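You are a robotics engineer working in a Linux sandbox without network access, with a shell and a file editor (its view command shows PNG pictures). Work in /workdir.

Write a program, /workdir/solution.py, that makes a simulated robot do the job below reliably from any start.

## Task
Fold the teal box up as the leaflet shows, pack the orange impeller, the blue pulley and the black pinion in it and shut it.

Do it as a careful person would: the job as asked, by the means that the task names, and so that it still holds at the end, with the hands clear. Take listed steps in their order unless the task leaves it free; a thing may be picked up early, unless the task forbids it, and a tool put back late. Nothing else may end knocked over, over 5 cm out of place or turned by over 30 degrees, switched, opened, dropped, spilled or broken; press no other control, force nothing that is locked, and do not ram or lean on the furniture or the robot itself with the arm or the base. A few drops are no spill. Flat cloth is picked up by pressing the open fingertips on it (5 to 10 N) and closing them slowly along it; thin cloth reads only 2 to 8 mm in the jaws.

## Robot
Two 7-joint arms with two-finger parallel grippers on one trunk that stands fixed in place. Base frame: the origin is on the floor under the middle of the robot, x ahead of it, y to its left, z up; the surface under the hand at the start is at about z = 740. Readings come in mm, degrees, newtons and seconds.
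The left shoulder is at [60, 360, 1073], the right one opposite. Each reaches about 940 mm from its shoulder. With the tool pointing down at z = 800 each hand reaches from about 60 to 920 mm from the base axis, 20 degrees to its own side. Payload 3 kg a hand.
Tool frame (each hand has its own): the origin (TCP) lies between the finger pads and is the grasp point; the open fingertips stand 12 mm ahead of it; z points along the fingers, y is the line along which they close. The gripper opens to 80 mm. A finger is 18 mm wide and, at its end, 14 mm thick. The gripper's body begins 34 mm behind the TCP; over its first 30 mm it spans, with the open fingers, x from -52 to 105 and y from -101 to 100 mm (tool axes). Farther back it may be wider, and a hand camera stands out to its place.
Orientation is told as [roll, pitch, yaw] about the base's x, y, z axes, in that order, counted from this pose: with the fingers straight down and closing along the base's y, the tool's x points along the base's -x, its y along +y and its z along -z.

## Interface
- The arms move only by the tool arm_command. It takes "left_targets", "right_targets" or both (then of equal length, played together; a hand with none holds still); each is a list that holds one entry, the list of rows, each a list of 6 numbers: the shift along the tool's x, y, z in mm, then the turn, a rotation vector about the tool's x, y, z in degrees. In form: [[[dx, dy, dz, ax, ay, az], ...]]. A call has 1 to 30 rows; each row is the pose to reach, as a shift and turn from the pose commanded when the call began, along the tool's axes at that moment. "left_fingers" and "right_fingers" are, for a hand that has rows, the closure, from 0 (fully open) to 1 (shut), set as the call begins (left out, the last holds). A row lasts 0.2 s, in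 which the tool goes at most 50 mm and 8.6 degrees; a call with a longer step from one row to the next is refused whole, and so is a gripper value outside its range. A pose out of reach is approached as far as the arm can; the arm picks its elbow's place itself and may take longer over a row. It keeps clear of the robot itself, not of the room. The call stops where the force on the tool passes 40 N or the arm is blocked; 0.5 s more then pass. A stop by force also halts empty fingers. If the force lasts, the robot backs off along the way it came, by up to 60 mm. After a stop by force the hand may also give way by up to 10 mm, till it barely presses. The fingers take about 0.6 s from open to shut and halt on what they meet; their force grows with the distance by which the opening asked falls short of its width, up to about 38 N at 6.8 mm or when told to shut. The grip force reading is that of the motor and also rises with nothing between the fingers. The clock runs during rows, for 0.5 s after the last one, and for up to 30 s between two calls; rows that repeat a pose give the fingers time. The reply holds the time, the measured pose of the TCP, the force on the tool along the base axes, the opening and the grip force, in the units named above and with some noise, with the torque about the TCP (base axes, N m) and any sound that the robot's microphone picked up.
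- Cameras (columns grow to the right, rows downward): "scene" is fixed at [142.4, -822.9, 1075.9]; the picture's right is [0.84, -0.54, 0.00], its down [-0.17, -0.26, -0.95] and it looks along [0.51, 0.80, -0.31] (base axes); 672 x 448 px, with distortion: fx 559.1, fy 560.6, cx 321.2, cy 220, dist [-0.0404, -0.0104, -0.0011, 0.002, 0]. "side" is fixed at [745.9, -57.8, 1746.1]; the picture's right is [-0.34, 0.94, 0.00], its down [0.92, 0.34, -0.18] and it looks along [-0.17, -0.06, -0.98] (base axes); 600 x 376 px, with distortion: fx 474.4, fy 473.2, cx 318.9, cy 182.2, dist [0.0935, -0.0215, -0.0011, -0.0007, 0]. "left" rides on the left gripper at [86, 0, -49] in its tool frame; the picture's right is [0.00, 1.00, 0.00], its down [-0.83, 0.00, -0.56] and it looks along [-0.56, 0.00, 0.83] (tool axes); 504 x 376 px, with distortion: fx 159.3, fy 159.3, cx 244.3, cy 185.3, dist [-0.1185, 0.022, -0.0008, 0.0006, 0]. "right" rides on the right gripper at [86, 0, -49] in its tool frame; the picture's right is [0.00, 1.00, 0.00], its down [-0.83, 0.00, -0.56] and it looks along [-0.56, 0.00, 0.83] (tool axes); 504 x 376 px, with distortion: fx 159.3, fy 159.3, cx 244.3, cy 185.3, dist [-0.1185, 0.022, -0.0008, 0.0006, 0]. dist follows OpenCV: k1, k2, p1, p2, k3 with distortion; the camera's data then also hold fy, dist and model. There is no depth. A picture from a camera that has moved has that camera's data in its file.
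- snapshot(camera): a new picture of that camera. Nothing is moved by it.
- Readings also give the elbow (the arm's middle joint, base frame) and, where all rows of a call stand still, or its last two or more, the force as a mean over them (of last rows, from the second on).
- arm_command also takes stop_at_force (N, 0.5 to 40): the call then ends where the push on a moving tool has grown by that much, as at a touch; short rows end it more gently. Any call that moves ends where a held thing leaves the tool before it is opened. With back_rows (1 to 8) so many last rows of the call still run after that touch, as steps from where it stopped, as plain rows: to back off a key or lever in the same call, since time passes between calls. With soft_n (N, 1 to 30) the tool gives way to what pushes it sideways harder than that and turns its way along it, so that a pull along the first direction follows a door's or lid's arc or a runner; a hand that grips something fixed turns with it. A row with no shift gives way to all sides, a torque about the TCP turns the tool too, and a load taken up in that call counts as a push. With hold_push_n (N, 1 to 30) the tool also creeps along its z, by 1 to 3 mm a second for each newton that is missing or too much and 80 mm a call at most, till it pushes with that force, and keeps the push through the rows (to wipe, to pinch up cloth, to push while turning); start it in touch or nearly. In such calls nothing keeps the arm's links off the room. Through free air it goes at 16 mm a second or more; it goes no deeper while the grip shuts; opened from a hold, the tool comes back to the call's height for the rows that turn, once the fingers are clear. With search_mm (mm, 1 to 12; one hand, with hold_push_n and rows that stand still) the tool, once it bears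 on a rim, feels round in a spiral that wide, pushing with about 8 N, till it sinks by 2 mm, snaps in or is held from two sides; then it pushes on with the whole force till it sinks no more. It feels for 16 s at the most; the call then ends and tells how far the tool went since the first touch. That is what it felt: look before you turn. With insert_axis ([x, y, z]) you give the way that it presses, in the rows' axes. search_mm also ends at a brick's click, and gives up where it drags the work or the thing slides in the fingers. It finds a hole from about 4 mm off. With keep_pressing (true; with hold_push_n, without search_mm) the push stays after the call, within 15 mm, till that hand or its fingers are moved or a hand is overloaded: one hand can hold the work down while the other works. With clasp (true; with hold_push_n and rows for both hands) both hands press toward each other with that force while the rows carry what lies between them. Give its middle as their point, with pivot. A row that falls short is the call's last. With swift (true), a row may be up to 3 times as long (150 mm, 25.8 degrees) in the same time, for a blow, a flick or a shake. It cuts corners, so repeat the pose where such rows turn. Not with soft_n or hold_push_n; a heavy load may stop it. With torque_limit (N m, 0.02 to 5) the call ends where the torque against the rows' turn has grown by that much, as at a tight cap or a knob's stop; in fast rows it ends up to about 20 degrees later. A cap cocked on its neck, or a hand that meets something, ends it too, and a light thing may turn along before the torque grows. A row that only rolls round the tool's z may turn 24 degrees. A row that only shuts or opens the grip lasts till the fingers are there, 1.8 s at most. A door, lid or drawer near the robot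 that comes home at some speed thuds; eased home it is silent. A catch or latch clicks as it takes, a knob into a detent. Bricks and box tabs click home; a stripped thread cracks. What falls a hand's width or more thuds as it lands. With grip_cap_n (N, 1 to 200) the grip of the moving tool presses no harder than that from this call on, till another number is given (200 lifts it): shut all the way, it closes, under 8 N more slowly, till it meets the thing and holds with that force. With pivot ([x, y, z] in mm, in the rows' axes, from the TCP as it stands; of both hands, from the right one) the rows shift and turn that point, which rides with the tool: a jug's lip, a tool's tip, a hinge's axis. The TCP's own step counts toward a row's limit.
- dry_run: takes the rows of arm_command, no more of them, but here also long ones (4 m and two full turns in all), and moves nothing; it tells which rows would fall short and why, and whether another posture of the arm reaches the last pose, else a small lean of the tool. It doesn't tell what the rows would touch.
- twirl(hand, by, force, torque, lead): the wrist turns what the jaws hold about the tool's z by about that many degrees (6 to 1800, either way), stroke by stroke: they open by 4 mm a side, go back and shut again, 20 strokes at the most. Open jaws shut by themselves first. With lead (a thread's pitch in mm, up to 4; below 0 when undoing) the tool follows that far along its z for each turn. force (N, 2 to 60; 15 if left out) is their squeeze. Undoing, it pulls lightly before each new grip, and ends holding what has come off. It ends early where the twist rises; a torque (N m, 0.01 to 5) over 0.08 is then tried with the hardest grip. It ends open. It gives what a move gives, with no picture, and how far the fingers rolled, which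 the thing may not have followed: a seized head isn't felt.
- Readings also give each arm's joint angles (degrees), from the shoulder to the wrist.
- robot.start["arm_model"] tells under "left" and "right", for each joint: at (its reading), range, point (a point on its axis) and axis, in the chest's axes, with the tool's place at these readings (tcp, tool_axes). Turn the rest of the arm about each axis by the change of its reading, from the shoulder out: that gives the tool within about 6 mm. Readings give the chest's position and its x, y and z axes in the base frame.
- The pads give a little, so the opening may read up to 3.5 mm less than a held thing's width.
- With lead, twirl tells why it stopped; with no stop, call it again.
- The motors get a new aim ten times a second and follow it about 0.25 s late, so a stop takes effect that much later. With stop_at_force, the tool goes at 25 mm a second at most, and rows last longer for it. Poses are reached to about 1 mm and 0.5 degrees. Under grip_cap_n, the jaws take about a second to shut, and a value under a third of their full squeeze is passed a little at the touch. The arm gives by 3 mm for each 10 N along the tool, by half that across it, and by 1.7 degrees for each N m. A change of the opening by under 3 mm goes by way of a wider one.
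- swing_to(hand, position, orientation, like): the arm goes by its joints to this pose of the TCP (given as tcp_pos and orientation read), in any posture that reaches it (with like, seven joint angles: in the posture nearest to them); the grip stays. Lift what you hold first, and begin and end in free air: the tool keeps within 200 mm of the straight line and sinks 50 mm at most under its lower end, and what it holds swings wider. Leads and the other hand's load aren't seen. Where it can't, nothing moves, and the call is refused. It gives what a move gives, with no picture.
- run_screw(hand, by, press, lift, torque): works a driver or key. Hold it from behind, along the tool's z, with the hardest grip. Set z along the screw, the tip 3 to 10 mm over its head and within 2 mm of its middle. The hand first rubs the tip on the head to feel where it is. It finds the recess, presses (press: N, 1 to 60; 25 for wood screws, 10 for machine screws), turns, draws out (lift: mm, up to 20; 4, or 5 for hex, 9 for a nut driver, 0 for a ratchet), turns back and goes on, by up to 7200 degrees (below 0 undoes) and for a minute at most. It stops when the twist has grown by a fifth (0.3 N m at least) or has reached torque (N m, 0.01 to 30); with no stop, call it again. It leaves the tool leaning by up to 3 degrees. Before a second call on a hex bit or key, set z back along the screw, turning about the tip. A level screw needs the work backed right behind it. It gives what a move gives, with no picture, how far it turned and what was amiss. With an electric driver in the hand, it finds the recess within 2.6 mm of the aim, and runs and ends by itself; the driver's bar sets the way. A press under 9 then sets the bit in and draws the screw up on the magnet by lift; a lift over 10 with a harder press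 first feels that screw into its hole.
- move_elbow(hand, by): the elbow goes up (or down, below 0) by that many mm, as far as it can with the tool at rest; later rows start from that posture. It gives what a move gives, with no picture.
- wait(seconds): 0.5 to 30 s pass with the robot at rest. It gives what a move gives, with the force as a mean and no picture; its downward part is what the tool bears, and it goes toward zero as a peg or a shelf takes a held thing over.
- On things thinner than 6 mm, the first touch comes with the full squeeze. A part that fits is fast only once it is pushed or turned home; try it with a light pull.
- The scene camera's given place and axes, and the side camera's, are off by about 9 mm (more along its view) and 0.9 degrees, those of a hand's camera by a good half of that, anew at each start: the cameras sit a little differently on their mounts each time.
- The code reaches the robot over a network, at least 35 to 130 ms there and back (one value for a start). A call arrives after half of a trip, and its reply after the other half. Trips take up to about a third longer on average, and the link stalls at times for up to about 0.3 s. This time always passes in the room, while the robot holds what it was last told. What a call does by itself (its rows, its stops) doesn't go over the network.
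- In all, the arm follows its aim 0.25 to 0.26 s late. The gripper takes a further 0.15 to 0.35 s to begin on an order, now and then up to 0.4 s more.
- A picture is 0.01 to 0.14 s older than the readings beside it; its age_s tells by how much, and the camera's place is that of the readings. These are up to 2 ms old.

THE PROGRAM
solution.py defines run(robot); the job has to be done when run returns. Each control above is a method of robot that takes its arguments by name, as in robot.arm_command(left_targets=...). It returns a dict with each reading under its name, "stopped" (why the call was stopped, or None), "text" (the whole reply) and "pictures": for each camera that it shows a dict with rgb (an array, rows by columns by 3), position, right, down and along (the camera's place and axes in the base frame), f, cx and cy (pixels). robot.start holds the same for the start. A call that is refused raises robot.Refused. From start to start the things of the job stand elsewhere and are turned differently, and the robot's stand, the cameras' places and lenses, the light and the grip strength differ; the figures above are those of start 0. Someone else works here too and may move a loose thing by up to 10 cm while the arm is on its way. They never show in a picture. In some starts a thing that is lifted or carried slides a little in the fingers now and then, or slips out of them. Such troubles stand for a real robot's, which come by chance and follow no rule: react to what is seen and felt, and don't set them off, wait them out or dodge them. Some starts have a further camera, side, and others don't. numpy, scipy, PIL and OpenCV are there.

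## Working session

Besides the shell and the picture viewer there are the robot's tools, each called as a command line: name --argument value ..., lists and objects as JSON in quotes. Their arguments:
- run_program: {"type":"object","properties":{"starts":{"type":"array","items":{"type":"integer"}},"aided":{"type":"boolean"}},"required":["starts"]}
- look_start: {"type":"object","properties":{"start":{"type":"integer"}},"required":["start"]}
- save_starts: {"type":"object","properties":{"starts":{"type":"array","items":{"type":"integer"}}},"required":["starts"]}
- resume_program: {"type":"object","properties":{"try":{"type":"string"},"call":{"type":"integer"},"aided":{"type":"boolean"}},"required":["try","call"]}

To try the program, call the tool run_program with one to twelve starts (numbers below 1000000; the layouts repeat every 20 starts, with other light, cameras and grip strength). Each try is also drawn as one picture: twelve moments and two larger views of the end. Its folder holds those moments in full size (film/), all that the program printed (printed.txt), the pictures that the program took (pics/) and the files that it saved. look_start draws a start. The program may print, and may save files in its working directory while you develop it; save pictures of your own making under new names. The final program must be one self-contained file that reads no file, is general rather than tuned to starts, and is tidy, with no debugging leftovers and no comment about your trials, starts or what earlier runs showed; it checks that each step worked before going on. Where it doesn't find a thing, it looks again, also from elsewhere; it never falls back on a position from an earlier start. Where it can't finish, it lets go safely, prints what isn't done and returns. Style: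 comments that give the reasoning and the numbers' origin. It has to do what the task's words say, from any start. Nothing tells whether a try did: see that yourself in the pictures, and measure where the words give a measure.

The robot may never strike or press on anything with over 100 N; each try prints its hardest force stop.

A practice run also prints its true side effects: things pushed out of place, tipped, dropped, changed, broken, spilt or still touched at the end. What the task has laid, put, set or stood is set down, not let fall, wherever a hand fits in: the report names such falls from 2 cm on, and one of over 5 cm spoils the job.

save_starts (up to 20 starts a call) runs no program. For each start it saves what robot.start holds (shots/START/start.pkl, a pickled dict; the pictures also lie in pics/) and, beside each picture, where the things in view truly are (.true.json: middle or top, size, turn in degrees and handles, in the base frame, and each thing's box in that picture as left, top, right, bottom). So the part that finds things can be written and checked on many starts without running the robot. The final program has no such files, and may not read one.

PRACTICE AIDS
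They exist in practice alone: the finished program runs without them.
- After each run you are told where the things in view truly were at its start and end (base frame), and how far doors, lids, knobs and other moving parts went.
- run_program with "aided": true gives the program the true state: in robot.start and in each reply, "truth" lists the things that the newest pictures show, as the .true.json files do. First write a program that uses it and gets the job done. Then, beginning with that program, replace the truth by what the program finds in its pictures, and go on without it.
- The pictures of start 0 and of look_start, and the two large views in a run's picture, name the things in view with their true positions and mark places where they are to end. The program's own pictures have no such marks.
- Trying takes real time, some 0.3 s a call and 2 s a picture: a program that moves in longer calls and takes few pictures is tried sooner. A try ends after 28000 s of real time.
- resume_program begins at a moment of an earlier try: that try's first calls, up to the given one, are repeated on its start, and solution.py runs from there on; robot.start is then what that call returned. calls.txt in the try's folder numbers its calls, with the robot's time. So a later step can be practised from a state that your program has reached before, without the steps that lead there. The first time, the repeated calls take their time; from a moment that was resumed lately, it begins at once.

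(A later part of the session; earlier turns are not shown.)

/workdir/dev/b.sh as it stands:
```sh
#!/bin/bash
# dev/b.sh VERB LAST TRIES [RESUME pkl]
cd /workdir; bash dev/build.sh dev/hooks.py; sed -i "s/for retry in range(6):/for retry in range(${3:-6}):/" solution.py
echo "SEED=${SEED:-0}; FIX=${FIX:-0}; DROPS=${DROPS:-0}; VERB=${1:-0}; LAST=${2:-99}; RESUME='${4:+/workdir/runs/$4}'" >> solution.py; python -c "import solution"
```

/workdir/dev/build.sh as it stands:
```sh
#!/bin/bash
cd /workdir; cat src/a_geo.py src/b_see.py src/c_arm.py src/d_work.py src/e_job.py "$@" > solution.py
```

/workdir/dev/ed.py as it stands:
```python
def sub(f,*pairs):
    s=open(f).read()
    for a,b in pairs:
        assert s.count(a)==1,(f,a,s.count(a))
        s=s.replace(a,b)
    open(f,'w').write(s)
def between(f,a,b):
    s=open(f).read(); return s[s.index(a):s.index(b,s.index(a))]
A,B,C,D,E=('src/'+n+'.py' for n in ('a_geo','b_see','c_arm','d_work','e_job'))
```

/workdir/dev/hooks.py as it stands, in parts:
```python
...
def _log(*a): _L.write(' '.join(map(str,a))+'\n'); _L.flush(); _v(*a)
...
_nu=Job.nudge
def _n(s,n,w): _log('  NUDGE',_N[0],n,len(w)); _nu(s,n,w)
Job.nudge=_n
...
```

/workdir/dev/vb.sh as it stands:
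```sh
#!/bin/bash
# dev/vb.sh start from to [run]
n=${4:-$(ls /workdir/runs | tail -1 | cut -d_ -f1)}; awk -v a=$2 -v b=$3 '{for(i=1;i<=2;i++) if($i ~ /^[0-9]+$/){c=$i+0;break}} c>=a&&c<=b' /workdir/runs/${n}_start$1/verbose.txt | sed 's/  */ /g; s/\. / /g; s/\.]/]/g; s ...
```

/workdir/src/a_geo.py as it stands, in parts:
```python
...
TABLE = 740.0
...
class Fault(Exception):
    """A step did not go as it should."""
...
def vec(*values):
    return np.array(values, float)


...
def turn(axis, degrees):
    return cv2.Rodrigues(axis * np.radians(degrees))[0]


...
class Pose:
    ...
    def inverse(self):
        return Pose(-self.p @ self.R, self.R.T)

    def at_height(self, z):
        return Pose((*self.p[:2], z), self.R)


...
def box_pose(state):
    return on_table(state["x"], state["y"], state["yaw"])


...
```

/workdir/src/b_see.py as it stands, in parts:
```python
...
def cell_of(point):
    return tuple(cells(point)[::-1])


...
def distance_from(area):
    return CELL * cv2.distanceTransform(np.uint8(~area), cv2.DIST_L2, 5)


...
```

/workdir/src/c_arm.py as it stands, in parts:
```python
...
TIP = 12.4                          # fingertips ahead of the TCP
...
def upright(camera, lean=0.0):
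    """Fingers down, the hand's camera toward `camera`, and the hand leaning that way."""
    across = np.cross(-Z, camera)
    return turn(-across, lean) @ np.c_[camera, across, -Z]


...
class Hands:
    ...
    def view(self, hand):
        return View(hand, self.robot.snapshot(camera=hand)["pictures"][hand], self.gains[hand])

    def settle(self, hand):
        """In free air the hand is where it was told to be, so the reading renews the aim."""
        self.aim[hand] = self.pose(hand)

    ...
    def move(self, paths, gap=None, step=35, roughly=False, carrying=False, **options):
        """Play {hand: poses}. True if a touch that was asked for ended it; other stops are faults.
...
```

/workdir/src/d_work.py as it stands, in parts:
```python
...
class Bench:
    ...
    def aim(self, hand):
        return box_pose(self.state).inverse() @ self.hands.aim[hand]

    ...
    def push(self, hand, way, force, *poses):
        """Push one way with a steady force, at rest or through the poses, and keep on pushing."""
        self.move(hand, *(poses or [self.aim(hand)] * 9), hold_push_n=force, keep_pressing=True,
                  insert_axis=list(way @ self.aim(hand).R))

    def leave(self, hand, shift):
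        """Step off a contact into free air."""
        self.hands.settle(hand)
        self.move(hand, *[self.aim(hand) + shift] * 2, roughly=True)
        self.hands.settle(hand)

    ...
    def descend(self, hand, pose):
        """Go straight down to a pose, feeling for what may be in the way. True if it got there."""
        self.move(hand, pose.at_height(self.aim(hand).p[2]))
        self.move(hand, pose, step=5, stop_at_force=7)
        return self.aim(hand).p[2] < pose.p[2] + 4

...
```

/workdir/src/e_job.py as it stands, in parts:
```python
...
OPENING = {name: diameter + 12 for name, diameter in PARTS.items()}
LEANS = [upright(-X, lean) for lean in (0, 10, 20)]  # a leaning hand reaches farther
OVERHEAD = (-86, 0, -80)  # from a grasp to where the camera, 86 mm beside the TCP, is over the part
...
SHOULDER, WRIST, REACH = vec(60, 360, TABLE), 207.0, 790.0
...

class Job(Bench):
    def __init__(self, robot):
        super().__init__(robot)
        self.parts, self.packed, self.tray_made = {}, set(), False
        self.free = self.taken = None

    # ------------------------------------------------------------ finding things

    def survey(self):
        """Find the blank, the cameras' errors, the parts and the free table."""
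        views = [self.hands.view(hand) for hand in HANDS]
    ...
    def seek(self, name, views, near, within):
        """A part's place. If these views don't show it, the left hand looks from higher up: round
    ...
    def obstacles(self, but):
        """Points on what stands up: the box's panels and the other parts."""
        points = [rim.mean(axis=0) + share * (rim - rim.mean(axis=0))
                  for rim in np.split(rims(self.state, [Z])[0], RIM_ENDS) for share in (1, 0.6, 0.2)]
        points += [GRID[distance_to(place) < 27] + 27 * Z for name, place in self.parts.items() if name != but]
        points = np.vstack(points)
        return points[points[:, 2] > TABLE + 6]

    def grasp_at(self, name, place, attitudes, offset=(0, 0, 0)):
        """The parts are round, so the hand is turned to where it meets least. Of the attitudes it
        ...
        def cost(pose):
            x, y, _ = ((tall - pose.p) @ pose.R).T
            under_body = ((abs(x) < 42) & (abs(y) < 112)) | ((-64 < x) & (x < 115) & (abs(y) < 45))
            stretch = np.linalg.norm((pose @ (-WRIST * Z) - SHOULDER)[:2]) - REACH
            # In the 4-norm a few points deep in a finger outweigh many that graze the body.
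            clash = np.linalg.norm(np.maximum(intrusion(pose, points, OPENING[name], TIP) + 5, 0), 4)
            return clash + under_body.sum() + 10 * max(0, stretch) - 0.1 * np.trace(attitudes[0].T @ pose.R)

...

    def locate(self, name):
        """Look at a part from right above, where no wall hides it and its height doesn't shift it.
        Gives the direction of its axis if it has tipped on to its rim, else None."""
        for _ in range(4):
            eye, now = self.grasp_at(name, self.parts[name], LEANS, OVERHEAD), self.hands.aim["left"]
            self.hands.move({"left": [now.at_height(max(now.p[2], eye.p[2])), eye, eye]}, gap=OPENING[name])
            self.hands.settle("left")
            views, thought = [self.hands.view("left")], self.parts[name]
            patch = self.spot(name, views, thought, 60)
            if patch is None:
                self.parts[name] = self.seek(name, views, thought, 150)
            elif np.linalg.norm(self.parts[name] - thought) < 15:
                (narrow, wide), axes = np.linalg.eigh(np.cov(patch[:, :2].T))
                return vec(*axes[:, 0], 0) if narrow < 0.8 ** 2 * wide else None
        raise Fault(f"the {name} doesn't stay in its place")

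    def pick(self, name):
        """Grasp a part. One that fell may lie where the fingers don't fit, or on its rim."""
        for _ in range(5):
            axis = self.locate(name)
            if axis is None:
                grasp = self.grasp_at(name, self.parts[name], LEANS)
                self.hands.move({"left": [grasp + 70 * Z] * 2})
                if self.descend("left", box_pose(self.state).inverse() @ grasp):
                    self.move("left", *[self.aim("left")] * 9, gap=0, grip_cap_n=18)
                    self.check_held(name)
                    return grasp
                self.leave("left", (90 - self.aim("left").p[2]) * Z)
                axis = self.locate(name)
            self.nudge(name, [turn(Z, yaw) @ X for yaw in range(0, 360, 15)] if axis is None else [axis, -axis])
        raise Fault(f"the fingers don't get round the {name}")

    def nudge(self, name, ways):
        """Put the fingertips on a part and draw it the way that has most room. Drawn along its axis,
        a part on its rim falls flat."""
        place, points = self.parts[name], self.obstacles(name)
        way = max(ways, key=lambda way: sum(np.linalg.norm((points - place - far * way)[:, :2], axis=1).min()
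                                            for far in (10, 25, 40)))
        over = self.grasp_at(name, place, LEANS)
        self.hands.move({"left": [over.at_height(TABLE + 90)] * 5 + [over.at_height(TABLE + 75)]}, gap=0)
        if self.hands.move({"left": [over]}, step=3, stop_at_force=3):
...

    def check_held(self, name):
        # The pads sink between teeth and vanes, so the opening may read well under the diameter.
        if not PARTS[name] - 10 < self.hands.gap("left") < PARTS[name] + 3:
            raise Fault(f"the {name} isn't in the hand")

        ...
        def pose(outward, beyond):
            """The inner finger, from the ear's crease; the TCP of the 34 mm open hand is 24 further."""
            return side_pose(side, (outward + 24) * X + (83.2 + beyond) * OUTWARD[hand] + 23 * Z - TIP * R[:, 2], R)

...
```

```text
truly, parts that move: teal box back wall turns from 90 (shut) to 0 (open) degrees: -0 at the start, -0.9 to 90.6 on the way, 90.5 at the end; teal box right side turns from 90 (shut) to 0 (open) degrees: 0 at the start, 0 to 149.1 on the way, 89.5 at the end; teal box right back ear turns from 90 (shut) to 0 (open) degrees: 0 at the start, -34.7 to 172.1 on the way, 91.8 at the end; teal box left side turns from 90 (shut) to 0 (open) degrees: -0 at the start, -0 to 146.8 on the way, 89.6 at the end; teal box left back ear turns from 90 (shut) to 0 (open) degrees: 0 at the start, -27.4 to 172.1 on the way, 92.7 at the end; teal box front wall turns from 90 (shut) to 0 (open) degrees: -0 at the start, -0.1 to 90.6 on the way, 89.5 at the end; teal box lid turns from 90 (shut) to 0 (open) degrees: 0 at the start, -1.5 to 91.8 on the way, 91.8 at the end; teal box right front ear turns from 90 (shut) to 0 (open) degrees: -0 at the start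, -34.8 to 147.9 on the way, 89.6 at the end
Trying to pack the impeller: the impeller isn't in the hand
Trying to pack the impeller: the impeller isn't in the hand
Trying to pack the pinion: the pinion isn't in the hand
Trying to pack the pinion: the pinion isn't in the hand
Trying to pack the pulley: the pulley isn't in the hand
ALL STEPS DONE

start 160: the program ran to its end; ended at 968 s after 625 calls; force stops 1, the hardest at 40 N; side effects: black pinion was let fall 5 cm into its place; picture: runs/072_start160/film.png
truly, at the start (base frame, mm): teal box middle [643.0, -149.0, 741.0], turned 155.0 degrees; orange impeller middle [558.0, 134.0, 752.0], turned -69.0 degrees; teal box inside top [642.0, -151.0, 743.0], turned 155.0 degrees; blue pulley middle [665.0, 210.0, 753.0], turned 180.0 degrees; black pinion middle [635.0, 109.0, 753.0], turned -95.0 degrees; teal box right back ear middle [499.0, -206.0, 741.0], turned to 0.0 degrees (shut 90.0, open 0.0); teal box back wall middle [596.0, -251.0, 741.0], turned to -0.0 degrees (shut 90.0, open 0.0); teal box right lid wing middle [462.0, -310.0, 741.0], turned to 0.0 degrees (shut 90.0, open 0.0); teal box lid middle [551.0, -348.0, 741.0], turned to 0.0 degrees (shut 90.0, open 0.0); teal box right side middle [546.0, -104.0, 741.0], turned to -0.0 degrees (shut 90.0, open 0.0); teal box left back ear middle [693.0, -296.0, 741.0], turned to 0.0 degrees (shut 90.0, open 0.0); teal box left lid wing middle [637.0, -392.0, 741.0], turned to 0.0 degrees (shut 90.0, open 0.0); teal box lid flap middle [508.0, -441.0, 741.0], turned to 0.0 degrees (shut 90.0, open 0.0); teal box left side middle [740.0, -194.0, 741.0], turned to -0.0 degrees (shut 90.0, open 0.0); teal box right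 front ear middle [593.0, -2.0, 741.0], turned to -0.0 degrees (shut 90.0, open 0.0); teal box front wall middle [690.0, -47.0, 741.0], turned to -0.0 degrees (shut 90.0, open 0.0)
truly, at the end (base frame, mm): teal box middle [561.0, -52.0, 741.0], turned 179.0 degrees; orange impeller middle [596.0, -68.0, 755.0], turned -46.0 degrees; teal box inside top [561.0, -54.0, 743.0], turned 179.0 degrees; blue pulley middle [561.0, -17.0, 756.0], turned 94.0 degrees; black pinion middle [528.0, -65.0, 756.0], turned -48.0 degrees; teal box wall top middle [563.0, 31.0, 793.0], turned to 82.3 degrees (shut 90.0, open 0.0); teal box front wall middle [563.0, 35.0, 767.0], turned to 89.5 degrees (shut 90.0, open 0.0); teal box right front ear middle [511.0, 32.0, 766.0], turned to 89.6 degrees (shut 90.0, open 0.0); teal box inner wall middle [563.0, 28.0, 768.0], turned to 96.9 degrees (shut 90.0, open 0.0); teal box lid flap middle [563.0, 24.0, 765.0], turned to 88.5 degrees (shut 90.0, open 0.0); teal box left front ear middle [615.0, 30.0, 767.0], turned to 89.6 degrees (shut 90.0, open 0.0); teal box back wall middle [559.0, -138.0, 767.0], turned to 90.5 degrees (shut 90.0, open 0.0); teal box lid middle [561.0, -57.0, 789.0], turned to 91.8 degrees (shut 90.0, open 0.0); teal box right back ear middle [507.0, -133.0, 766.0], turned to 92.2 degrees (shut 90.0, open 0.0); teal box left back ear middle [613.0, -135.0, 767.0], turned to 92.2 degrees (shut 90.0, open 0.0); teal box right lid wing middle [485.0, -53.0, 769.0], turned to 91.4 degrees (shut 90.0, open 0.0)
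truly, parts that move: teal box right back ear turns from 90 (shut) to 0 (open) degrees: 0 at the start, -34.8 to 172.1 on the way, 92.2 at the end; teal box back wall turns from 90 (shut) to 0 (open) degrees: -0 at the start, -1.1 to 90.6 on the way, 90.5 at the end; teal box right lid wing turns from 90 (shut) to 0 (open) degrees: 0 at the start, -0.3 to 172 on the way, 91.4 at the end; teal box lid turns from 90 (shut) to 0 (open) degrees: 0 at the start, -1.8 to 91.8 on the way, 91.8 at the end; teal box right side turns from 90 (shut) to 0 (open) degrees: -0 at the start, -0 to 149.1 on the way, 91.1 at the end; teal box left back ear turns from 90 (shut) to 0 (open) degrees: 0 at the start, -25.2 to 172.1 on the way, 92.2 at the end; teal box left lid wing turns from 90 (shut) to 0 (open) degrees: 0 at the start, 0 to 91.6 on the way, 87.9 at the end; teal box lid flap turns from 90 (shut) to 0 (open) degrees: 0 at the start, 0 to 153.7 on the way, 88.5 at the end
Trying to pack the impeller: the impeller isn't in the hand
Trying to pack the pinion: the pinion isn't in the hand
Trying to pack the pinion: stopped in row 5 (left hand): the force on the tool passed its limit at 40 N (the readings are from after the stop); the commanded pose is now the measured one
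Trying to pack the pulley: the pulley isn't in the hand
ALL STEPS DONE

start 161: the program ran to its end; ended at 1043 s after 664 calls; force stops 0; side effects: blue pulley was let fall 5 cm into its place; picture: runs/072_start161/film.png
truly, at the start (base frame, mm): teal box middle [450.0, -61.0, 742.0], turned -168.0 degrees; orange impeller middle [746.0, 129.0, 752.0], turned 30.0 degrees; teal box inside top [451.0, -63.0, 743.0], turned -168.0 degrees; blue pulley middle [499.0, 186.0, 753.0], turned 100.0 degrees; black pinion middle [607.0, 115.0, 753.0], turned -79.0 degrees; box leaflet middle [788.0, -185.0, 873.0], turned -85.0 degrees; teal box left lid wing middle [593.0, -257.0, 741.0], turned to 0.0 degrees (shut 90.0, open 0.0); teal box left back ear middle [579.0, -147.0, 742.0], turned to -0.0 degrees (shut 90.0, open 0.0); teal box lid middle [498.0, -275.0, 741.0], turned to 0.1 degrees (shut 90.0, open 0.0); teal box inner wall middle [414.0, 105.0, 742.0], turned to 0.0 degrees (shut 90.0, open 0.0); teal box back wall middle [474.0, -171.0, 742.0], turned to -0.1 degrees (shut 90.0, open 0.0); teal box left front ear middle [530.0, 72.0, 742.0], turned to 0.0 degrees (shut 90.0, open 0.0); teal box wall top middle [420.0, 77.0, 742.0], turned to 0.0 degrees (shut 90.0, open 0.0); teal box left side middle [555.0, -38.0, 742.0], turned to -0.0 degrees (shut 90.0, open 0.0); teal box lid flap middle [520.0, -375.0, 741.0], turned to -0.0 degrees (shut 90.0, open 0.0); teal box front wall middle [426.0, 49.0, 742.0], turned to 0.0 degrees (shut 90.0, open 0.0)
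truly, at the end (base frame, mm): teal box middle [500.0, -47.0, 741.0], turned -179.0 degrees; orange impeller middle [535.0, -66.0, 755.0], turned 98.0 degrees; teal box inside top [500.0, -49.0, 743.0], turned -179.0 degrees; blue pulley middle [501.0, -11.0, 756.0], turned 7.0 degrees; black pinion middle [467.0, -64.0, 756.0], turned -95.0 degrees; teal box wall top middle [499.0, 36.0, 793.0], turned to 81.5 degrees (shut 90.0, open 0.0); teal box front wall middle [499.0, 39.0, 767.0], turned to 89.5 degrees (shut 90.0, open 0.0); teal box inner wall middle [499.0, 32.0, 768.0], turned to 97.6 degrees (shut 90.0, open 0.0); teal box lid flap middle [499.0, 29.0, 766.0], turned to 88.9 degrees (shut 90.0, open 0.0); teal box left front ear middle [551.0, 37.0, 767.0], turned to 89.6 degrees (shut 90.0, open 0.0); teal box right front ear middle [446.0, 35.0, 767.0], turned to 89.6 degrees (shut 90.0, open 0.0); teal box back wall middle [501.0, -134.0, 767.0], turned to 90.6 degrees (shut 90.0, open 0.0); teal box lid middle [500.0, -52.0, 790.0], turned to 91.5 degrees (shut 90.0, open 0.0); teal box right back ear middle [448.0, -130.0, 767.0], turned to 92.8 degrees (shut 90.0, open 0.0); teal box left back ear middle [554.0, -129.0, 767.0], turned to 92.9 degrees (shut 90.0, open 0.0); teal box left lid wing middle [578.0, -48.0, 770.0], turned to 87.9 degrees (shut 90.0, open 0.0)
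truly, parts that move: teal box left lid wing turns from 90 (shut) to 0 (open) degrees: 0 at the start, 0 to 91.6 on the way, 87.9 at the end; teal box left back ear turns from 90 (shut) to 0 (open) degrees: -0 at the start, -26.3 to 172.1 on the way, 92.9 at the end; teal box lid turns from 90 (shut) to 0 (open) degrees: 0.1 at the start, -1.2 to 91.5 on the way, 91.5 at the end; teal box inner wall turns from 90 (shut) to 0 (open) degrees: 0 at the start, 0 to 109.3 on the way, 97.6 at the end; teal box back wall turns from 90 (shut) to 0 (open) degrees: -0.1 at the start, -0.4 to 90.6 on the way, 90.6 at the end; teal box left front ear turns from 90 (shut) to 0 (open) degrees: 0 at the start, -26.3 to 149.3 on the way, 89.6 at the end; teal box wall top turns from 90 (shut) to 0 (open) degrees: 0 at the start, 0 to 95.9 on the way, 81.5 at the end; teal box left side turns from 90 (shut) to 0 (open) degrees: -0 at the start, -0 to 146.4 on the way, 89.5 at the end
Trying to pack the impeller: the impeller isn't in the hand
Trying to pack the pinion: the pinion isn't in the hand
Trying to pack the pulley: the pulley isn't in the hand
ALL STEPS DONE

start 162: the program ran to its end; ended at 1042 s after 663 calls; force stops 0; side effects: order pulley was dropped, not set down; blue pulley was let fall 6 cm into its place; picture: runs/072_start162/film.png
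truly, at the start (base frame, mm): teal box middle [580.0, -120.0, 742.0], turned 170.0 degrees; orange impeller middle [476.0, 163.0, 752.0], turned 87.0 degrees; teal box inside top [580.0, -122.0, 743.0], turned 170.0 degrees; blue pulley middle [633.0, 243.0, 753.0], turned -96.0 degrees; black pinion middle [599.0, 138.0, 753.0], turned -170.0 degrees; box leaflet middle [835.0, -209.0, 873.0], turned -92.0 degrees; teal box back wall middle [561.0, -231.0, 742.0], turned to -0.1 degrees (shut 90.0, open 0.0); teal box left back ear middle [667.0, -249.0, 742.0], turned to -0.0 degrees (shut 90.0, open 0.0); teal box left side middle [686.0, -138.0, 742.0], turned to -0.0 degrees (shut 90.0, open 0.0); teal box inner wall middle [609.0, 47.0, 742.0], turned to 0.0 degrees (shut 90.0, open 0.0); teal box lid middle [543.0, -336.0, 741.0], turned to 0.1 degrees (shut 90.0, open 0.0); teal box left lid wing middle [638.0, -356.0, 741.0], turned to 0.0 degrees (shut 90.0, open 0.0); teal box right back ear middle [456.0, -212.0, 742.0], turned to -0.0 degrees (shut 90.0, open 0.0); teal box wall top middle [604.0, 19.0, 742.0], turned to 0.0 degrees (shut 90.0, open 0.0); teal box right side middle [474.0, -102.0, 742.0], turned to -0.0 degrees (shut 90.0, open 0.0); teal box right front ear middle [494.0, 9.0, 742.0], turned to 0.0 degrees (shut 90.0, open 0.0)
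truly, at the end (base frame, mm): teal box middle [520.0, -47.0, 741.0], turned -178.0 degrees; orange impeller middle [552.0, -61.0, 755.0], turned 11.0 degrees; teal box inside top [520.0, -49.0, 743.0], turned -178.0 degrees; blue pulley middle [521.0, -10.0, 756.0], turned 148.0 degrees; black pinion middle [487.0, -62.0, 756.0], turned -129.0 degrees; teal box wall top middle [518.0, 37.0, 793.0], turned to 81.4 degrees (shut 90.0, open 0.0); teal box front wall middle [517.0, 40.0, 767.0], turned to 89.5 degrees (shut 90.0, open 0.0); teal box inner wall middle [518.0, 33.0, 768.0], turned to 97.7 degrees (shut 90.0, open 0.0); teal box lid flap middle [518.0, 30.0, 765.0], turned to 88.7 degrees (shut 90.0, open 0.0); teal box left front ear middle [570.0, 38.0, 767.0], turned to 89.6 degrees (shut 90.0, open 0.0); teal box right front ear middle [465.0, 35.0, 767.0], turned to 89.6 degrees (shut 90.0, open 0.0); teal box back wall middle [523.0, -133.0, 767.0], turned to 90.6 degrees (shut 90.0, open 0.0); teal box lid middle [520.0, -51.0, 789.0], turned to 91.6 degrees (shut 90.0, open 0.0); teal box right back ear middle [469.0, -130.0, 767.0], turned to 92.8 degrees (shut 90.0, open 0.0); teal box left back ear middle [576.0, -127.0, 767.0], turned to 92.8 degrees (shut 90.0, open 0.0); teal box left lid wing middle [598.0, -47.0, 769.0], turned to 87.9 degrees (shut 90.0, open 0.0)
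truly, parts that move: teal box back wall turns from 90 (shut) to 0 (open) degrees: -0.1 at the start, -0.3 to 90.6 on the way, 90.6 at the end; teal box left back ear turns from 90 (shut) to 0 (open) degrees: -0 at the start, -24 to 172.1 on the way, 92.8 at the end; teal box left side turns from 90 (shut) to 0 (open) degrees: -0 at the start, -0 to 145.5 on the way, 89.5 at the end; teal box inner wall turns from 90 (shut) to 0 (open) degrees: 0 at the start, 0 to 109.3 on the way, 97.7 at the end; teal box lid turns from 90 (shut) to 0 (open) degrees: 0.1 at the start, -1 to 91.6 on the way, 91.6 at the end; teal box left lid wing turns from 90 (shut) to 0 (open) degrees: 0 at the start, 0 to 91 on the way, 87.9 at the end; teal box right back ear turns from 90 (shut) to 0 (open) degrees: -0 at the start, -38.6 to 172.1 on the way, 92.8 at the end; teal box wall top turns from 90 (shut) to 0 (open) degrees: 0 at the start, 0 to 94.9 on the way, 81.4 at the end
Trying to pack the impeller: the impeller isn't in the hand
Trying to pack the impeller: the impeller isn't in the hand
Trying to pack the pinion: the pinion isn't in the hand
Trying to pack the pulley: the pulley isn't in the hand
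Trying to pack the pulley: the pulley isn't in the hand
ALL STEPS DONE

start 163: the program ran to its end; ended at 1117 s after 719 calls; force stops 0; side effects: none; picture: runs/072_start163/film.png
truly, at the start (base frame, mm): teal box middle [523.0, -204.0, 742.0], turned -179.0 degrees; orange impeller middle [431.0, 131.0, 752.0], turned -169.0 degrees; teal box inside top [523.0, -205.0, 743.0], turned -179.0 degrees; blue pulley middle [500.0, 218.0, 753.0], turned 123.0 degrees; black pinion middle [605.0, 73.0, 753.0], turned -93.0 degrees; teal box back wall middle [525.0, -316.0, 742.0], turned to -0.1 degrees (shut 90.0, open 0.0); teal box left back ear middle [632.0, -314.0, 742.0], turned to -0.0 degrees (shut 90.0, open 0.0); teal box left side middle [630.0, -202.0, 742.0], turned to -0.0 degrees (shut 90.0, open 0.0); teal box lid middle [527.0, -423.0, 741.0], turned to 0.1 degrees (shut 90.0, open 0.0); teal box left lid wing middle [623.0, -425.0, 741.0], turned to 0.0 degrees (shut 90.0, open 0.0); teal box right back ear middle [418.0, -317.0, 742.0], turned to -0.0 degrees (shut 90.0, open 0.0); teal box inner wall middle [520.0, -34.0, 742.0], turned to 0.0 degrees (shut 90.0, open 0.0); teal box right side middle [416.0, -206.0, 742.0], turned to -0.0 degrees (shut 90.0, open 0.0); teal box right lid wing middle [430.0, -428.0, 741.0], turned to 0.0 degrees (shut 90.0, open 0.0); teal box wall top middle [520.0, -63.0, 742.0], turned to 0.0 degrees (shut 90.0, open 0.0); teal box front wall middle [521.0, -92.0, 742.0], turned to 0.0 degrees (shut 90.0, open 0.0)
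truly, at the end (base frame, mm): teal box middle [518.0, -47.0, 741.0], turned -178.0 degrees; orange impeller middle [553.0, -61.0, 755.0], turned -138.0 degrees; teal box inside top [518.0, -48.0, 743.0], turned -178.0 degrees; black pinion middle [487.0, -67.0, 756.0], turned 41.0 degrees; teal box wall top middle [514.0, 37.0, 793.0], turned to 81.1 degrees (shut 90.0, open 0.0); teal box front wall middle [514.0, 40.0, 767.0], turned to 89.5 degrees (shut 90.0, open 0.0); teal box inner wall middle [515.0, 33.0, 768.0], turned to 98.0 degrees (shut 90.0, open 0.0); teal box left front ear middle [567.0, 39.0, 767.0], turned to 89.6 degrees (shut 90.0, open 0.0); teal box lid flap middle [515.0, 30.0, 765.0], turned to 88.5 degrees (shut 90.0, open 0.0); teal box right front ear middle [462.0, 35.0, 767.0], turned to 89.6 degrees (shut 90.0, open 0.0); teal box back wall middle [521.0, -133.0, 767.0], turned to 90.5 degrees (shut 90.0, open 0.0); teal box lid middle [518.0, -51.0, 789.0], turned to 91.8 degrees (shut 90.0, open 0.0); teal box right back ear middle [468.0, -130.0, 767.0], turned to 93.3 degrees (shut 90.0, open 0.0); teal box left back ear middle [574.0, -127.0, 767.0], turned to 91.2 degrees (shut 90.0, open 0.0); teal box left lid wing middle [596.0, -45.0, 769.0], turned to 87.9 degrees (shut 90.0, open 0.0); teal box left side middle [599.0, -43.0, 767.0], turned to 89.5 degrees (shut 90.0, open 0.0)
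truly, parts that move: teal box back wall turns from 90 (shut) to 0 (open) degrees: -0.1 at the start, -0.3 to 90.6 on the way, 90.5 at the end; teal box left back ear turns from 90 (shut) to 0 (open) degrees: -0 at the start, -20.7 to 172 on the way, 91.2 at the end; teal box left side turns from 90 (shut) to 0 (open) degrees: -0 at the start, -0 to 144.2 on the way, 89.5 at the end; teal box lid turns from 90 (shut) to 0 (open) degrees: 0.1 at the start, -1.3 to 91.8 on the way, 91.8 at the end; teal box left lid wing turns from 90 (shut) to 0 (open) degrees: 0 at the start, 0 to 91.6 on the way, 87.9 at the end; teal box right back ear turns from 90 (shut) to 0 (open) degrees: -0 at the start, -34.8 to 172 on the way, 93.3 at the end; teal box inner wall turns from 90 (shut) to 0 (open) degrees: 0 at the start, 0 to 110.1 on the way, 98 at the end; teal box right side turns from 90 (shut) to 0 (open) degrees: -0 at the start, -0 to 149.1 on the way, 89.6 at the end
Trying to pack the impeller: the impeller isn't in the hand
Trying to pack the pinion: the pinion isn't in the hand
Trying to pack the pinion: the pinion isn't in the hand
Trying to pack the pulley: the pulley isn't in the hand
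ALL STEPS DONE
```

```bash
cd /workdir; for s in 152 153 155 156 158 159 160 161 162 163; do echo == $s; sed -n '/^#12/,$p' runs/072_start$s/log.txt | grep -E "DROP|NUDGE|STOP|^#" | cut -c1-110 | sed 's/ call.*//' ; done; for s in 152 153 154 155 156 157 158 159 160 161 162 163; do sed '/^#12/,$d' runs/072_start$s/log.txt | grep -E '!!|STOP|ARMGAP' | cut -c1-150| sed "s/^/$s /"; done
```

```text
== 152
#12 pack the impeller
!! DROP impeller at [-33.  15.  32.] -> [-9. 11. 15.] 0
!! DROP impeller at [-24.  13.  32.] -> [-15.  15.  15.] 0
#13 pack the pinion
!! DROP pinion at [ 14. -23.  79.] -> [ 12. -28.  16.] 0
!! DROP pinion at [ 14. -23.  59.] -> [ 10. -26.  16.] 0
#14 pack the pulley
!! DROP pulley at [-51. -85.  91.] -> [ -43. -174.   13.] 180
!! DROP pulley at [ -22. -104.   91.] -> [ -21. -183.   13.] 0
#15 shut the lid
== 153
#12 pack the impeller
!! DROP impeller at [-55.  -4.  85.] -> [-52.  -2.  15.] 0
!! DROP impeller at [-42.   5.  85.] -> [-42.  16.  15.] 0
#13 pack the pinion
  STOP 537 stopped in row 5 (left hand): the force on the tool passed its limit at 40 N (the readings are from
#14 pack the pulley
!! DROP pulley at [ -49. -106.   91.] -> [ -83. -242.   13.] 0
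!! DROP pulley at [ -27. -104.   91.] -> [ -29. -100.   23.] 90
  NUDGE 615 pulley 2
#15 shut the lid
== 155
#12 pack the impeller
!! DROP impeller at [-33.  15.  32.] -> [-36.  16.  15.] 0
#13 pack the pinion
!! DROP pinion at [20.  7. 59.] -> [21.  2. 16.] 0
#14 pack the pulley
!! DROP pulley at [-27. -46.  91.] -> [-18. -39.  16.] 0
!! DROP pulley at [ -0. -35.  64.] -> [ -2. -36.  16.] 0
#15 shut the lid
== 156
#12 pack the impeller
  STOP 469 stopped in row 11 (left hand): the held thing left the tool; the commanded pose is now the measured
!! DROP impeller at [-30. -27.  79.] -> [-27.   2.  15.] 0
#13 pack the pinion
!! DROP pinion at [ 50. -99.  86.] -> [  46. -239.   13.] 0
!! DROP pinion at [ 34. -15.  78.] -> [35. 18. 16.] 0
#14 pack the pulley
!! DROP pulley at [ -0. -35.  91.] -> [ -4. -44.  16.] 0
!! DROP pulley at [ -3. -40.  91.] -> [  2. -39.  17.] 0
#15 shut the lid
== 158
#12 pack the impeller
!! DROP impeller at [-33.  15.  32.] -> [ 7. 27. 15.] 0
!! DROP impeller at [-13.  19.  32.] -> [-9. 23. 15.] 0
#13 pack the pinion
!! DROP pinion at [ -70. -106.   86.] -> [ -72. -169.   13.] 180
!! DROP pinion at [ -2. -47.  86.] -> [ -0. -42.  16.] 180
#14 pack the pulley
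!! DROP pulley at [ -4. -49.  91.] -> [  7. -34.  16.] 0
!! DROP pulley at [  0. -35.  64.] -> [  0. -34.  16.] 0
#15 shut the lid
== 159
#12 pack the impeller
!! DROP impeller at [-92. -70.  86.] -> [-146. -108.   12.] 180
!! DROP impeller at [-80. -36.  86.] -> [-179.   16.   12.] 0
#13 pack the pinion
!! DROP pinion at [ -32. -100.   86.] -> [ -24. -100.   26.] 90
  NUDGE 561 pinion 2
!! DROP pinion at [ 14. -39.  86.] -> [ 16. -45.  16.] 180
#14 pack the pulley
!! DROP pulley at [-26. -50.  91.] -> [-19. -43.  16.] 0
#15 shut the lid
== 160
#12 pack the impeller
!! DROP impeller at [-33. -30.  79.] -> [-38.  -5.  15.] 0
!! DROP impeller at [-34.   9.  32.] -> [-36.  15.  15.] 0
#13 pack the pinion
!! DROP pinion at [ -58. -101.   86.] -> [ -45. -232.   13.] 0
  STOP 517 stopped in row 5 (left hand): the force on the tool passed its limit at 40 N (the readings are from
#14 pack the pulley
!! DROP pulley at [-11. -63.  91.] -> [ -8. -51.  16.] 0
#15 shut the lid
== 161
#12 pack the impeller
!! DROP impeller at [-55.  -5.  85.] -> [-55.   7.  29.] 39
#13 pack the pinion
!! DROP pinion at [33. 15. 59.] -> [33. 16. 16.] 0
#14 pack the pulley
!! DROP pulley at [ -0. -50.  91.] -> [ -5. -15.  20.] 151
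  NUDGE 593 pulley 24
  NUDGE 605 pulley 24
#15 shut the lid
== 162
#12 pack the impeller
!! DROP impeller at [  40. -114.   86.] -> [  41. -115.   12.] 0
!! DROP impeller at [-13. -21.  79.] -> [-1. -2. 15.] 0
#13 pack the pinion
!! DROP pinion at [ 18. -10.  59.] -> [ 13. -17.  16.] 0
#14 pack the pulley
!! DROP pulley at [-23. -87.  91.] -> [ -19. -188.   13.] 180
!! DROP pulley at [ -2. -49.  91.] -> [ -4. -51.  16.] 180
#15 shut the lid
== 163
#12 pack the impeller
!! DROP impeller at [-55. -68.  86.] -> [-52.   4.  15.] 180
#13 pack the pinion
!! DROP pinion at [-39. -54.  86.] -> [-47. -26.  16.] 180
  NUDGE 546 pinion 24
!! DROP pinion at [ 12. -11.  51.] -> [13. -9. 16.] 180
#14 pack the pulley
!! DROP pulley at [ 31. -61.  91.] -> [ 35. -31.  16.] 180
  NUDGE 643 pulley 24
!! DROP pulley at [ -0. -38.  37.] -> [  1. -38.  17.] 179
#15 shut the lid
158   STOP 281 stopped in row 6 (left hand): the held thing left the tool; the commanded pose is now the measured one
159   STOP 283 stopped in row 8 (left hand): the held thing left the tool; the commanded pose is now the measured one
159   ARMGAP 305 5
159   ARMGAP 306 5
159   ARMGAP 309 7
```

```bash
cd /workdir; for s in 154 157; do echo == $s; sed -n '/^#14/,$p' runs/072_start$s/log.txt | cut -c1-170 | head -60; done; for s in 153 160; do echo == $s; sed -n '/^#13/,/^#14/p' runs/072_start$s/log.txt | cut -c1-170; done
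```

```text
== 154
#14 pack the pulley call 551 t=871
  locate 559 pulley [-237 -121] true [-238 -122   13] t0 
!! [563] Trying to pack the pulley: the pulley isn't in the hand
  :: 575 left hand out of reach, approached as far as the arm can: row 3 (row 3: the arm is stretched; short by 31.0 mm and 0.0 degrees)
!! [575] Trying to pack the pulley: a pose is out of reach
  :: 577 left hand out of reach, approached as far as the arm can: row 2 (row 2: the arm is stretched; short by 20.0 mm and 0.0 degrees)
  :: 586 left hand out of reach, approached as far as the arm can: row 10 (row 10: the arm is stretched; short by 20.0 mm and 5.0 degrees)
!! [586] Trying to pack the pulley: a pose is out of reach
  :: 595 left hand out of reach, approached as far as the arm can: row 10 (row 10: the arm is stretched; short by 22.0 mm and 5.0 degrees)
!! [595] Trying to pack the pulley: a pose is out of reach
  :: 605 left hand out of reach, approached as far as the arm can: row 10 (row 10: the arm is stretched; short by 20.0 mm and 5.0 degrees)
!! [605] Trying to pack the pulley: a pose is out of reach
  :: 615 left hand out of reach, approached as far as the arm can: row 10 (row 10: the arm is stretched; short by 17.0 mm and 5.0 degrees)
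!! [615] Trying to pack the pulley: a pose is out of reach
  :: 617 left hand out of reach, approached as far as the arm can: row 2 (row 2: the arm is stretched; short by 10.0 mm and 0.0 degrees)
  :: 624 left hand out of reach, approached as far as the arm can: row 10 (row 10: the arm is stretched; short by 22.0 mm and 5.0 degrees)
!! [624] Trying to pack the pulley: a pose is out of reach
  :: 634 left hand out of reach, approached as far as the arm can: row 10 (row 10: the arm is stretched; short by 20.0 mm and 5.0 degrees)
!! [634] Trying to pack the pulley: a pose is out of reach
  :: 636 left hand out of reach, approached as far as the arm can: row 2 (row 2: the arm is stretched; short by 11.0 mm and 0.0 degrees)
end 637 1023.9
== 157
#14 pack the pulley call 632 t=1027
  locate 640 pulley [ -39 -283] true [ -39 -283   13] t0 
!! DROP pulley at [ -9. -93.  91.] -> [ -10. -223.   13.] 0
!! [650] Trying to pack the pulley: the pulley isn't in the hand
  locate 662 pulley [  -9 -222] true [ -10 -223   13] t0 
!! DROP pulley at [  -3. -107.   91.] -> [  -1. -181.   23.] 90
!! [672] Trying to pack the pulley: the pulley isn't in the hand
  locate 686 pulley [  -1 -183] true [  -1 -181   23] t90 axis [-0.1  1. ]
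  NUDGE 686 pulley 2
  locate 694 pulley [  17 -215] true [  17 -216   23] t90 axis [-0.1  1. ]
  NUDGE 694 pulley 2
  locate 702 pulley [  23 -253] true [  21 -254   23] t90 axis [-0.2  1. ]
  NUDGE 702 pulley 2
  locate 710 pulley [  28 -291] true [  27 -293   23] t90 axis [-0.1  1. ]
  NUDGE 710 pulley 2
  locate 718 pulley [  32 -330] true [  32 -331   23] t90 axis [-0.  1.]
  NUDGE 718 pulley 2
!! [722] Trying to pack the pulley: the fingers don't get round the pulley
  locate 734 pulley [  35 -372] true [  35 -370   12] t31 
!! [738] Trying to pack the pulley: the pulley isn't in the hand
  locate 750 pulley [  36 -372] true [  36 -370   13] t26 
!! [754] Trying to pack the pulley: the pulley isn't in the hand
  locate 766 pulley [  38 -372] true [  37 -371   13] t26 
!! [770] Trying to pack the pulley: the pulley isn't in the hand
  locate 783 pulley [  38 -372] true [  38 -371   13] t25 
!! [787] Trying to pack the pulley: the pulley isn't in the hand
  locate 799 pulley [  39 -372] true [  38 -370   13] t26 
!! [803] Trying to pack the pulley: the pulley isn't in the hand
end 807 1314.6
== 153
#13 pack the pinion call 522 t=800
  locate 530 pinion [ 141 -210] true [ 141 -209   13] t0 
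  STOP 537 stopped in row 5 (left hand): the force on the tool passed its limit at 40 N (the readings are from after the 
!! [537] Trying to pack the pinion: stopped in row 5 (left hand): the force on the tool passed its limit at 40 N (the readings are from after the stop); the commanded pos
  locate 552 pinion [48 -8] true [47 -8 16] t0 
#14 pack the pulley call 563 t=864
== 160
#13 pack the pinion call 480 t=739
  locate 488 pinion [-140 -205] true [-140 -203   13] t0 
!! DROP pinion at [ -58. -101.   86.] -> [ -45. -232.   13.] 0
!! [498] Trying to pack the pinion: the pinion isn't in the hand
  locate 510 pinion [ -46 -233] true [ -45 -232   13] t0 
  STOP 517 stopped in row 5 (left hand): the force on the tool passed its limit at 40 N (the readings are from after the 
!! [517] Trying to pack the pinion: stopped in row 5 (left hand): the force on the tool passed its limit at 40 N (the readings are from after the stop); the commanded pos
  locate 532 pinion [ 25 -13] true [ 25 -12  16] t0 
#14 pack the pulley call 543 t=841
```

```bash
cd /workdir; bash dev/vb.sh 157 730 742 072 | cut -c1-150; bash dev/vb.sh 153 531 540 072 | cut -c1-150; bash dev/vb.sh 160 512 520 072 | cut -c1-150; ls runs/072_start157/pics | tail -8
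```

```text
 731 l 12 [-53.3 -330.7 104 ] F [0 1 0] g 58.0 
 733 l 4 [-51.8 -372.9 103.4] F [0 0 0] g 58.0 
 locate 734 pulley [35 -372] true [35 -370 12] t31 
 735 l 4 [34.7 -372.4 95.3] F [0 0 0] g 58.0 
 736 l 1 [34.5 -372.3 95.3] F [1 -1 0] g 58.0 
 737 l 15 S [33.8 -371.6 26.1] F [1 0 0] g 58.0 
 738 l 9 G [33.6 -372.6 26.5] F [0 -4 1] g 32.7 
!! [738] Trying to pack the pulley: the pulley isn't in the hand
 739 l 3 S [33.8 -372.5 26.4] F [1 -3 1] g 32.7 touch 
 740 l 6 G [33.6 -371.3 26.6] F [0 0 0] g 52.8 
 741 l 3 [34.5 -372.7 88 ] F [-1 -1 -1] g 52.8 
 742 r 6 G [-0.5 260 170.5] F [-1 0 0] g 79.9 
 531 l 4 [140.3 -209.7 88.1] F [0 0 -1] g 64.1 
 532 l 1 [140 -209.8 88 ] F [-1 -1 0] g 64.1 
 533 l 15 S [139 -208.5 19.5] F [0 -1 0] g 64.1 
 534 l 9 G [139 -208.3 19.5] F [1 0 0] g 51.6 
 535 l 2 [139.6 -207.5 31.4] F [0 0 -1] g 51.6 
 536 l 17 [51.8 -22.2 84.4] F [0 0 0] g 51.6 
 STOP 537 stopped in row 5 (left hand): the force on the tool passed its limit at 40 N (the readings are from after the 
 537 l 5 [36.3 4 33 ] F [1 0 3] g 64.2 touch 
!! [537] Trying to pack the pinion: stopped in row 5 (left hand): the force on the tool passed its limit at 40 N (the readings are from after the stop
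 538 l 6 G [36.4 4.1 33 ] F [0 0 0] g 79.9 
 539 l 3 [37.3 4.8 93.6] F [-1 0 0] g 79.9 
 540 r 6 G [6 260.8 169.6] F [0 0 0] g 79.6 
 512 l 1 [-45.4 -233.2 88.5] F [0 0 0] g 63.2 
 513 l 15 S [-46.7 -233.3 17.8] F [0 0 0] g 63.2 
 514 l 9 G [-46.7 -233.3 17.8] F [-1 0 0] g 51.3 
 515 l 2 [-46.9 -233 29.8] F [0 0 0] g 51.3 
 516 l 18 [17.2 -26.5 76.5] F [1 0 0] g 51.3 
 STOP 517 stopped in row 5 (left hand): the force on the tool passed its limit at 40 N (the readings are from after the 
 517 l 5 [26.2 0.2 33.1] F [0 -1 2] g 60.6 touch 
!! [517] Trying to pack the pinion: stopped in row 5 (left hand): the force on the tool passed its limit at 40 N (the readings are from after the stop
 518 l 6 G [26.2 0.1 33.2] F [0 0 1] g 80.0 
 519 l 3 [26 -0.8 93.3] F [0 0 -1] g 80.0 
 520 r 6 G [11.8 260.2 169.8] F [0 1 -1] g 79.5 
854_left.json
854_left.png
855_right.json
855_right.png
857_left.json
857_left.png
859_left.json
859_left.png
```

```bash
cd /workdir; ls runs/072_start157/pics | wc -l; ls runs/072_start157/pics | grep png | tail -32 | tr '\n' ' '; tail -5 runs/072_start157/calls.txt | cut -c1-200; python - <<'E'
import cv2,glob,numpy as np
F=sorted(glob.glob('runs/072_start157/pics/*left.png'))[-3:]
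cv2.imwrite('dev/v/a.png',np.hstack([cv2.resize(cv2.imread(f)[:280],None,fx=1.3,fy=1.3) for f in F]))
E
```

```text
414
739_left.png 741_left.png 743_left.png 750_left.png 752_left.png 758_left.png 760_left.png 766_left.png 768_left.png 774_left.png 776_left.png 785_left.png 786_right.png 789_left.png 791_left.png 793_left.png 804_left.png 805_right.png 807_left.png 809_left.png 820_left.png 821_right.png 823_left.png 825_left.png 837_left.png 838_right.png 841_left.png 843_left.png 854_left.png 855_right.png 857_left.png 859_left.png 803 1308.6 s arm_command
804 1309.6 s arm_command
805 1311.6 s arm_command
806 1312.8 s arm_command
807 1314.6 s arm_command
```

View /workdir/dev/v/a.png

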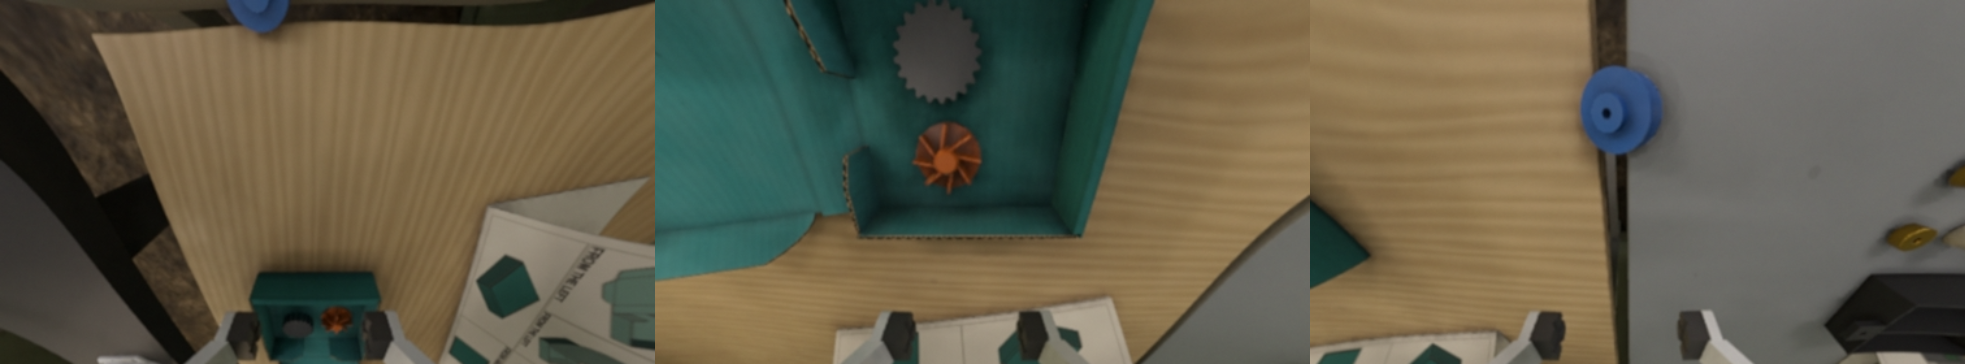

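```bash
cd /workdir; python - <<'E'
exec(open('dev/ed.py').read())
s=open(E).read()
a=s.index('    def locate(self, name):'); b=s.index('    def check_held(self, name):')
s=s[:a]+'''    def locate(self, name):
        """Look at a part from right above, where no wall hides it and its height doesn't shift it.
        Gives the direction of its axis if it has tipped on to its rim, else None."""
        for _ in range(4):
            eye, now = self.grasp_at(name, self.parts[name], LEANS, OVERHEAD), self.hands.aim["left"]
            eye += -overreach(eye)
            self.hands.move({"left": [now.at_height(max(now.p[2], eye.p[2])), eye, eye]}, gap=OPENING[name])
            self.hands.settle("left")
            views, thought = [self.hands.view("left")], self.parts[name]
            patch = self.spot(name, views, thought, 60)
            if patch is None:
                self.parts[name] = self.seek(name, views, thought, 150)
            elif np.linalg.norm(self.parts[name] - thought) < 15:
                # On its rim a part is at most 0.6 times as wide as it is long.
                (narrow, wide), axes = np.linalg.eigh(np.cov(patch[:, :2].T))
                return vec(*axes[:, 0], 0) if narrow < 0.8 ** 2 * wide else None
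        raise Fault(f"the {name} doesn't stay in its place")

    def pick(self, name):
        """Grasp a part. One that fell may lie where the fingers don't fit, or on its rim."""
        for _ in range(5):
            axis = self.locate(name)
            if axis is None:
                grasp = self.grasp_at(name, self.parts[name], LEANS)
                self.hands.move({"left": [grasp + 70 * Z] * 2})
                if self.descend("left", box_pose(self.state).inverse() @ grasp):
                    self.move("left", *[self.aim("left")] * 9, gap=0, grip_cap_n=18)
                    self.check_held(name)
                    return grasp
                self.rise()
                axis = self.locate(name)
            self.nudge(name, axis)
        raise Fault(f"the fingers don't get round the {name}")

    def rise(self):
        self.leave("left", (90 - self.aim("left").p[2]) * Z)

    def nudge(self, name, axis):
        """Put the fingertips on a part and draw it the way that has most room. One on its rim is
        drawn along its axis, and then, with room behind it, pushed over by its top."""
        place, points, margin = self.parts[name], self.obstacles(name), distance_from(~self.free)

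        def room(way):
            return sum(min(np.linalg.norm((points - spot)[:, :2], axis=1).min(), margin[cell_of(spot)])
                       for spot in place + np.outer((10, 25, 40), way))

        way = max([turn(Z, yaw) @ X for yaw in range(0, 360, 15)] if axis is None else [axis, -axis], key=room)
        over = self.grasp_at(name, place, LEANS)
        self.hands.move({"left": [over.at_height(TABLE + 90)] * 5 + [over.at_height(TABLE + 75)]}, gap=0)
        if self.hands.move({"left": [over]}, step=3, stop_at_force=3):
            inward = way @ box_pose(self.state).R
            self.push("left", -Z, 5, *(self.aim("left") + far * inward for far in range(0, 41, 4)))
        self.rise()
        if axis is not None:
            # At 37 mm the tips pass over a part that has fallen flat already.
            behind = (over + 10 * way).at_height(TABLE + 37 + TIP)
            self.hands.move({"left": [behind + 35 * Z]})
            self.hands.move({"left": [behind, behind + 50 * way]}, step=5, stop_at_force=4)
            self.rise()

'''+s[b:]
open(E,'w').write(s)
sub(E,("            stretch = np.linalg.norm((pose @ (-WRIST * Z) - SHOULDER)[:2]) - REACH\n",""),
("            return clash + under_body.sum() + 10 * max(0, stretch) - 0.1 * np.trace(attitudes[0].T @ pose.R)","            return (clash + under_body.sum() + 10 * np.linalg.norm(overreach(pose))\n                    - 0.1 * np.trace(attitudes[0].T @ pose.R))"),
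("LEANS = [upright(-X, lean) for lean in (0, 10, 20)]  # a leaning hand reaches farther","# A leaning hand reaches farther; beyond 25 degrees its body would meet the table.\nLEANS = [upright(-X, lean) for lean in (0, 10, 20, 25)]"),
('''

class Job(Bench):''','''

def overreach(pose):
    """How far, and which way, the left wrist would be beyond its reach."""
    arm = (pose @ (-WRIST * Z) - SHOULDER) * (1, 1, 0)
    return arm * max(0, 1 - REACH / np.linalg.norm(arm))


class Job(Bench):'''))
sub('dev/hooks.py',("_log('  NUDGE',_N[0],n,len(w))","_log('  NUDGE',_N[0],n,w is not None)"))
E
grep -nE "^#14" runs/072_start154/log.txt runs/072_start157/log.txt; FIX=564 bash dev/b.sh 0 14 4 072_start154/step14.pkl
```

```text
runs/072_start154/log.txt:57:#14 pack the pulley call 551 t=871
runs/072_start157/log.txt:74:#14 pack the pulley call 632 t=1027
```

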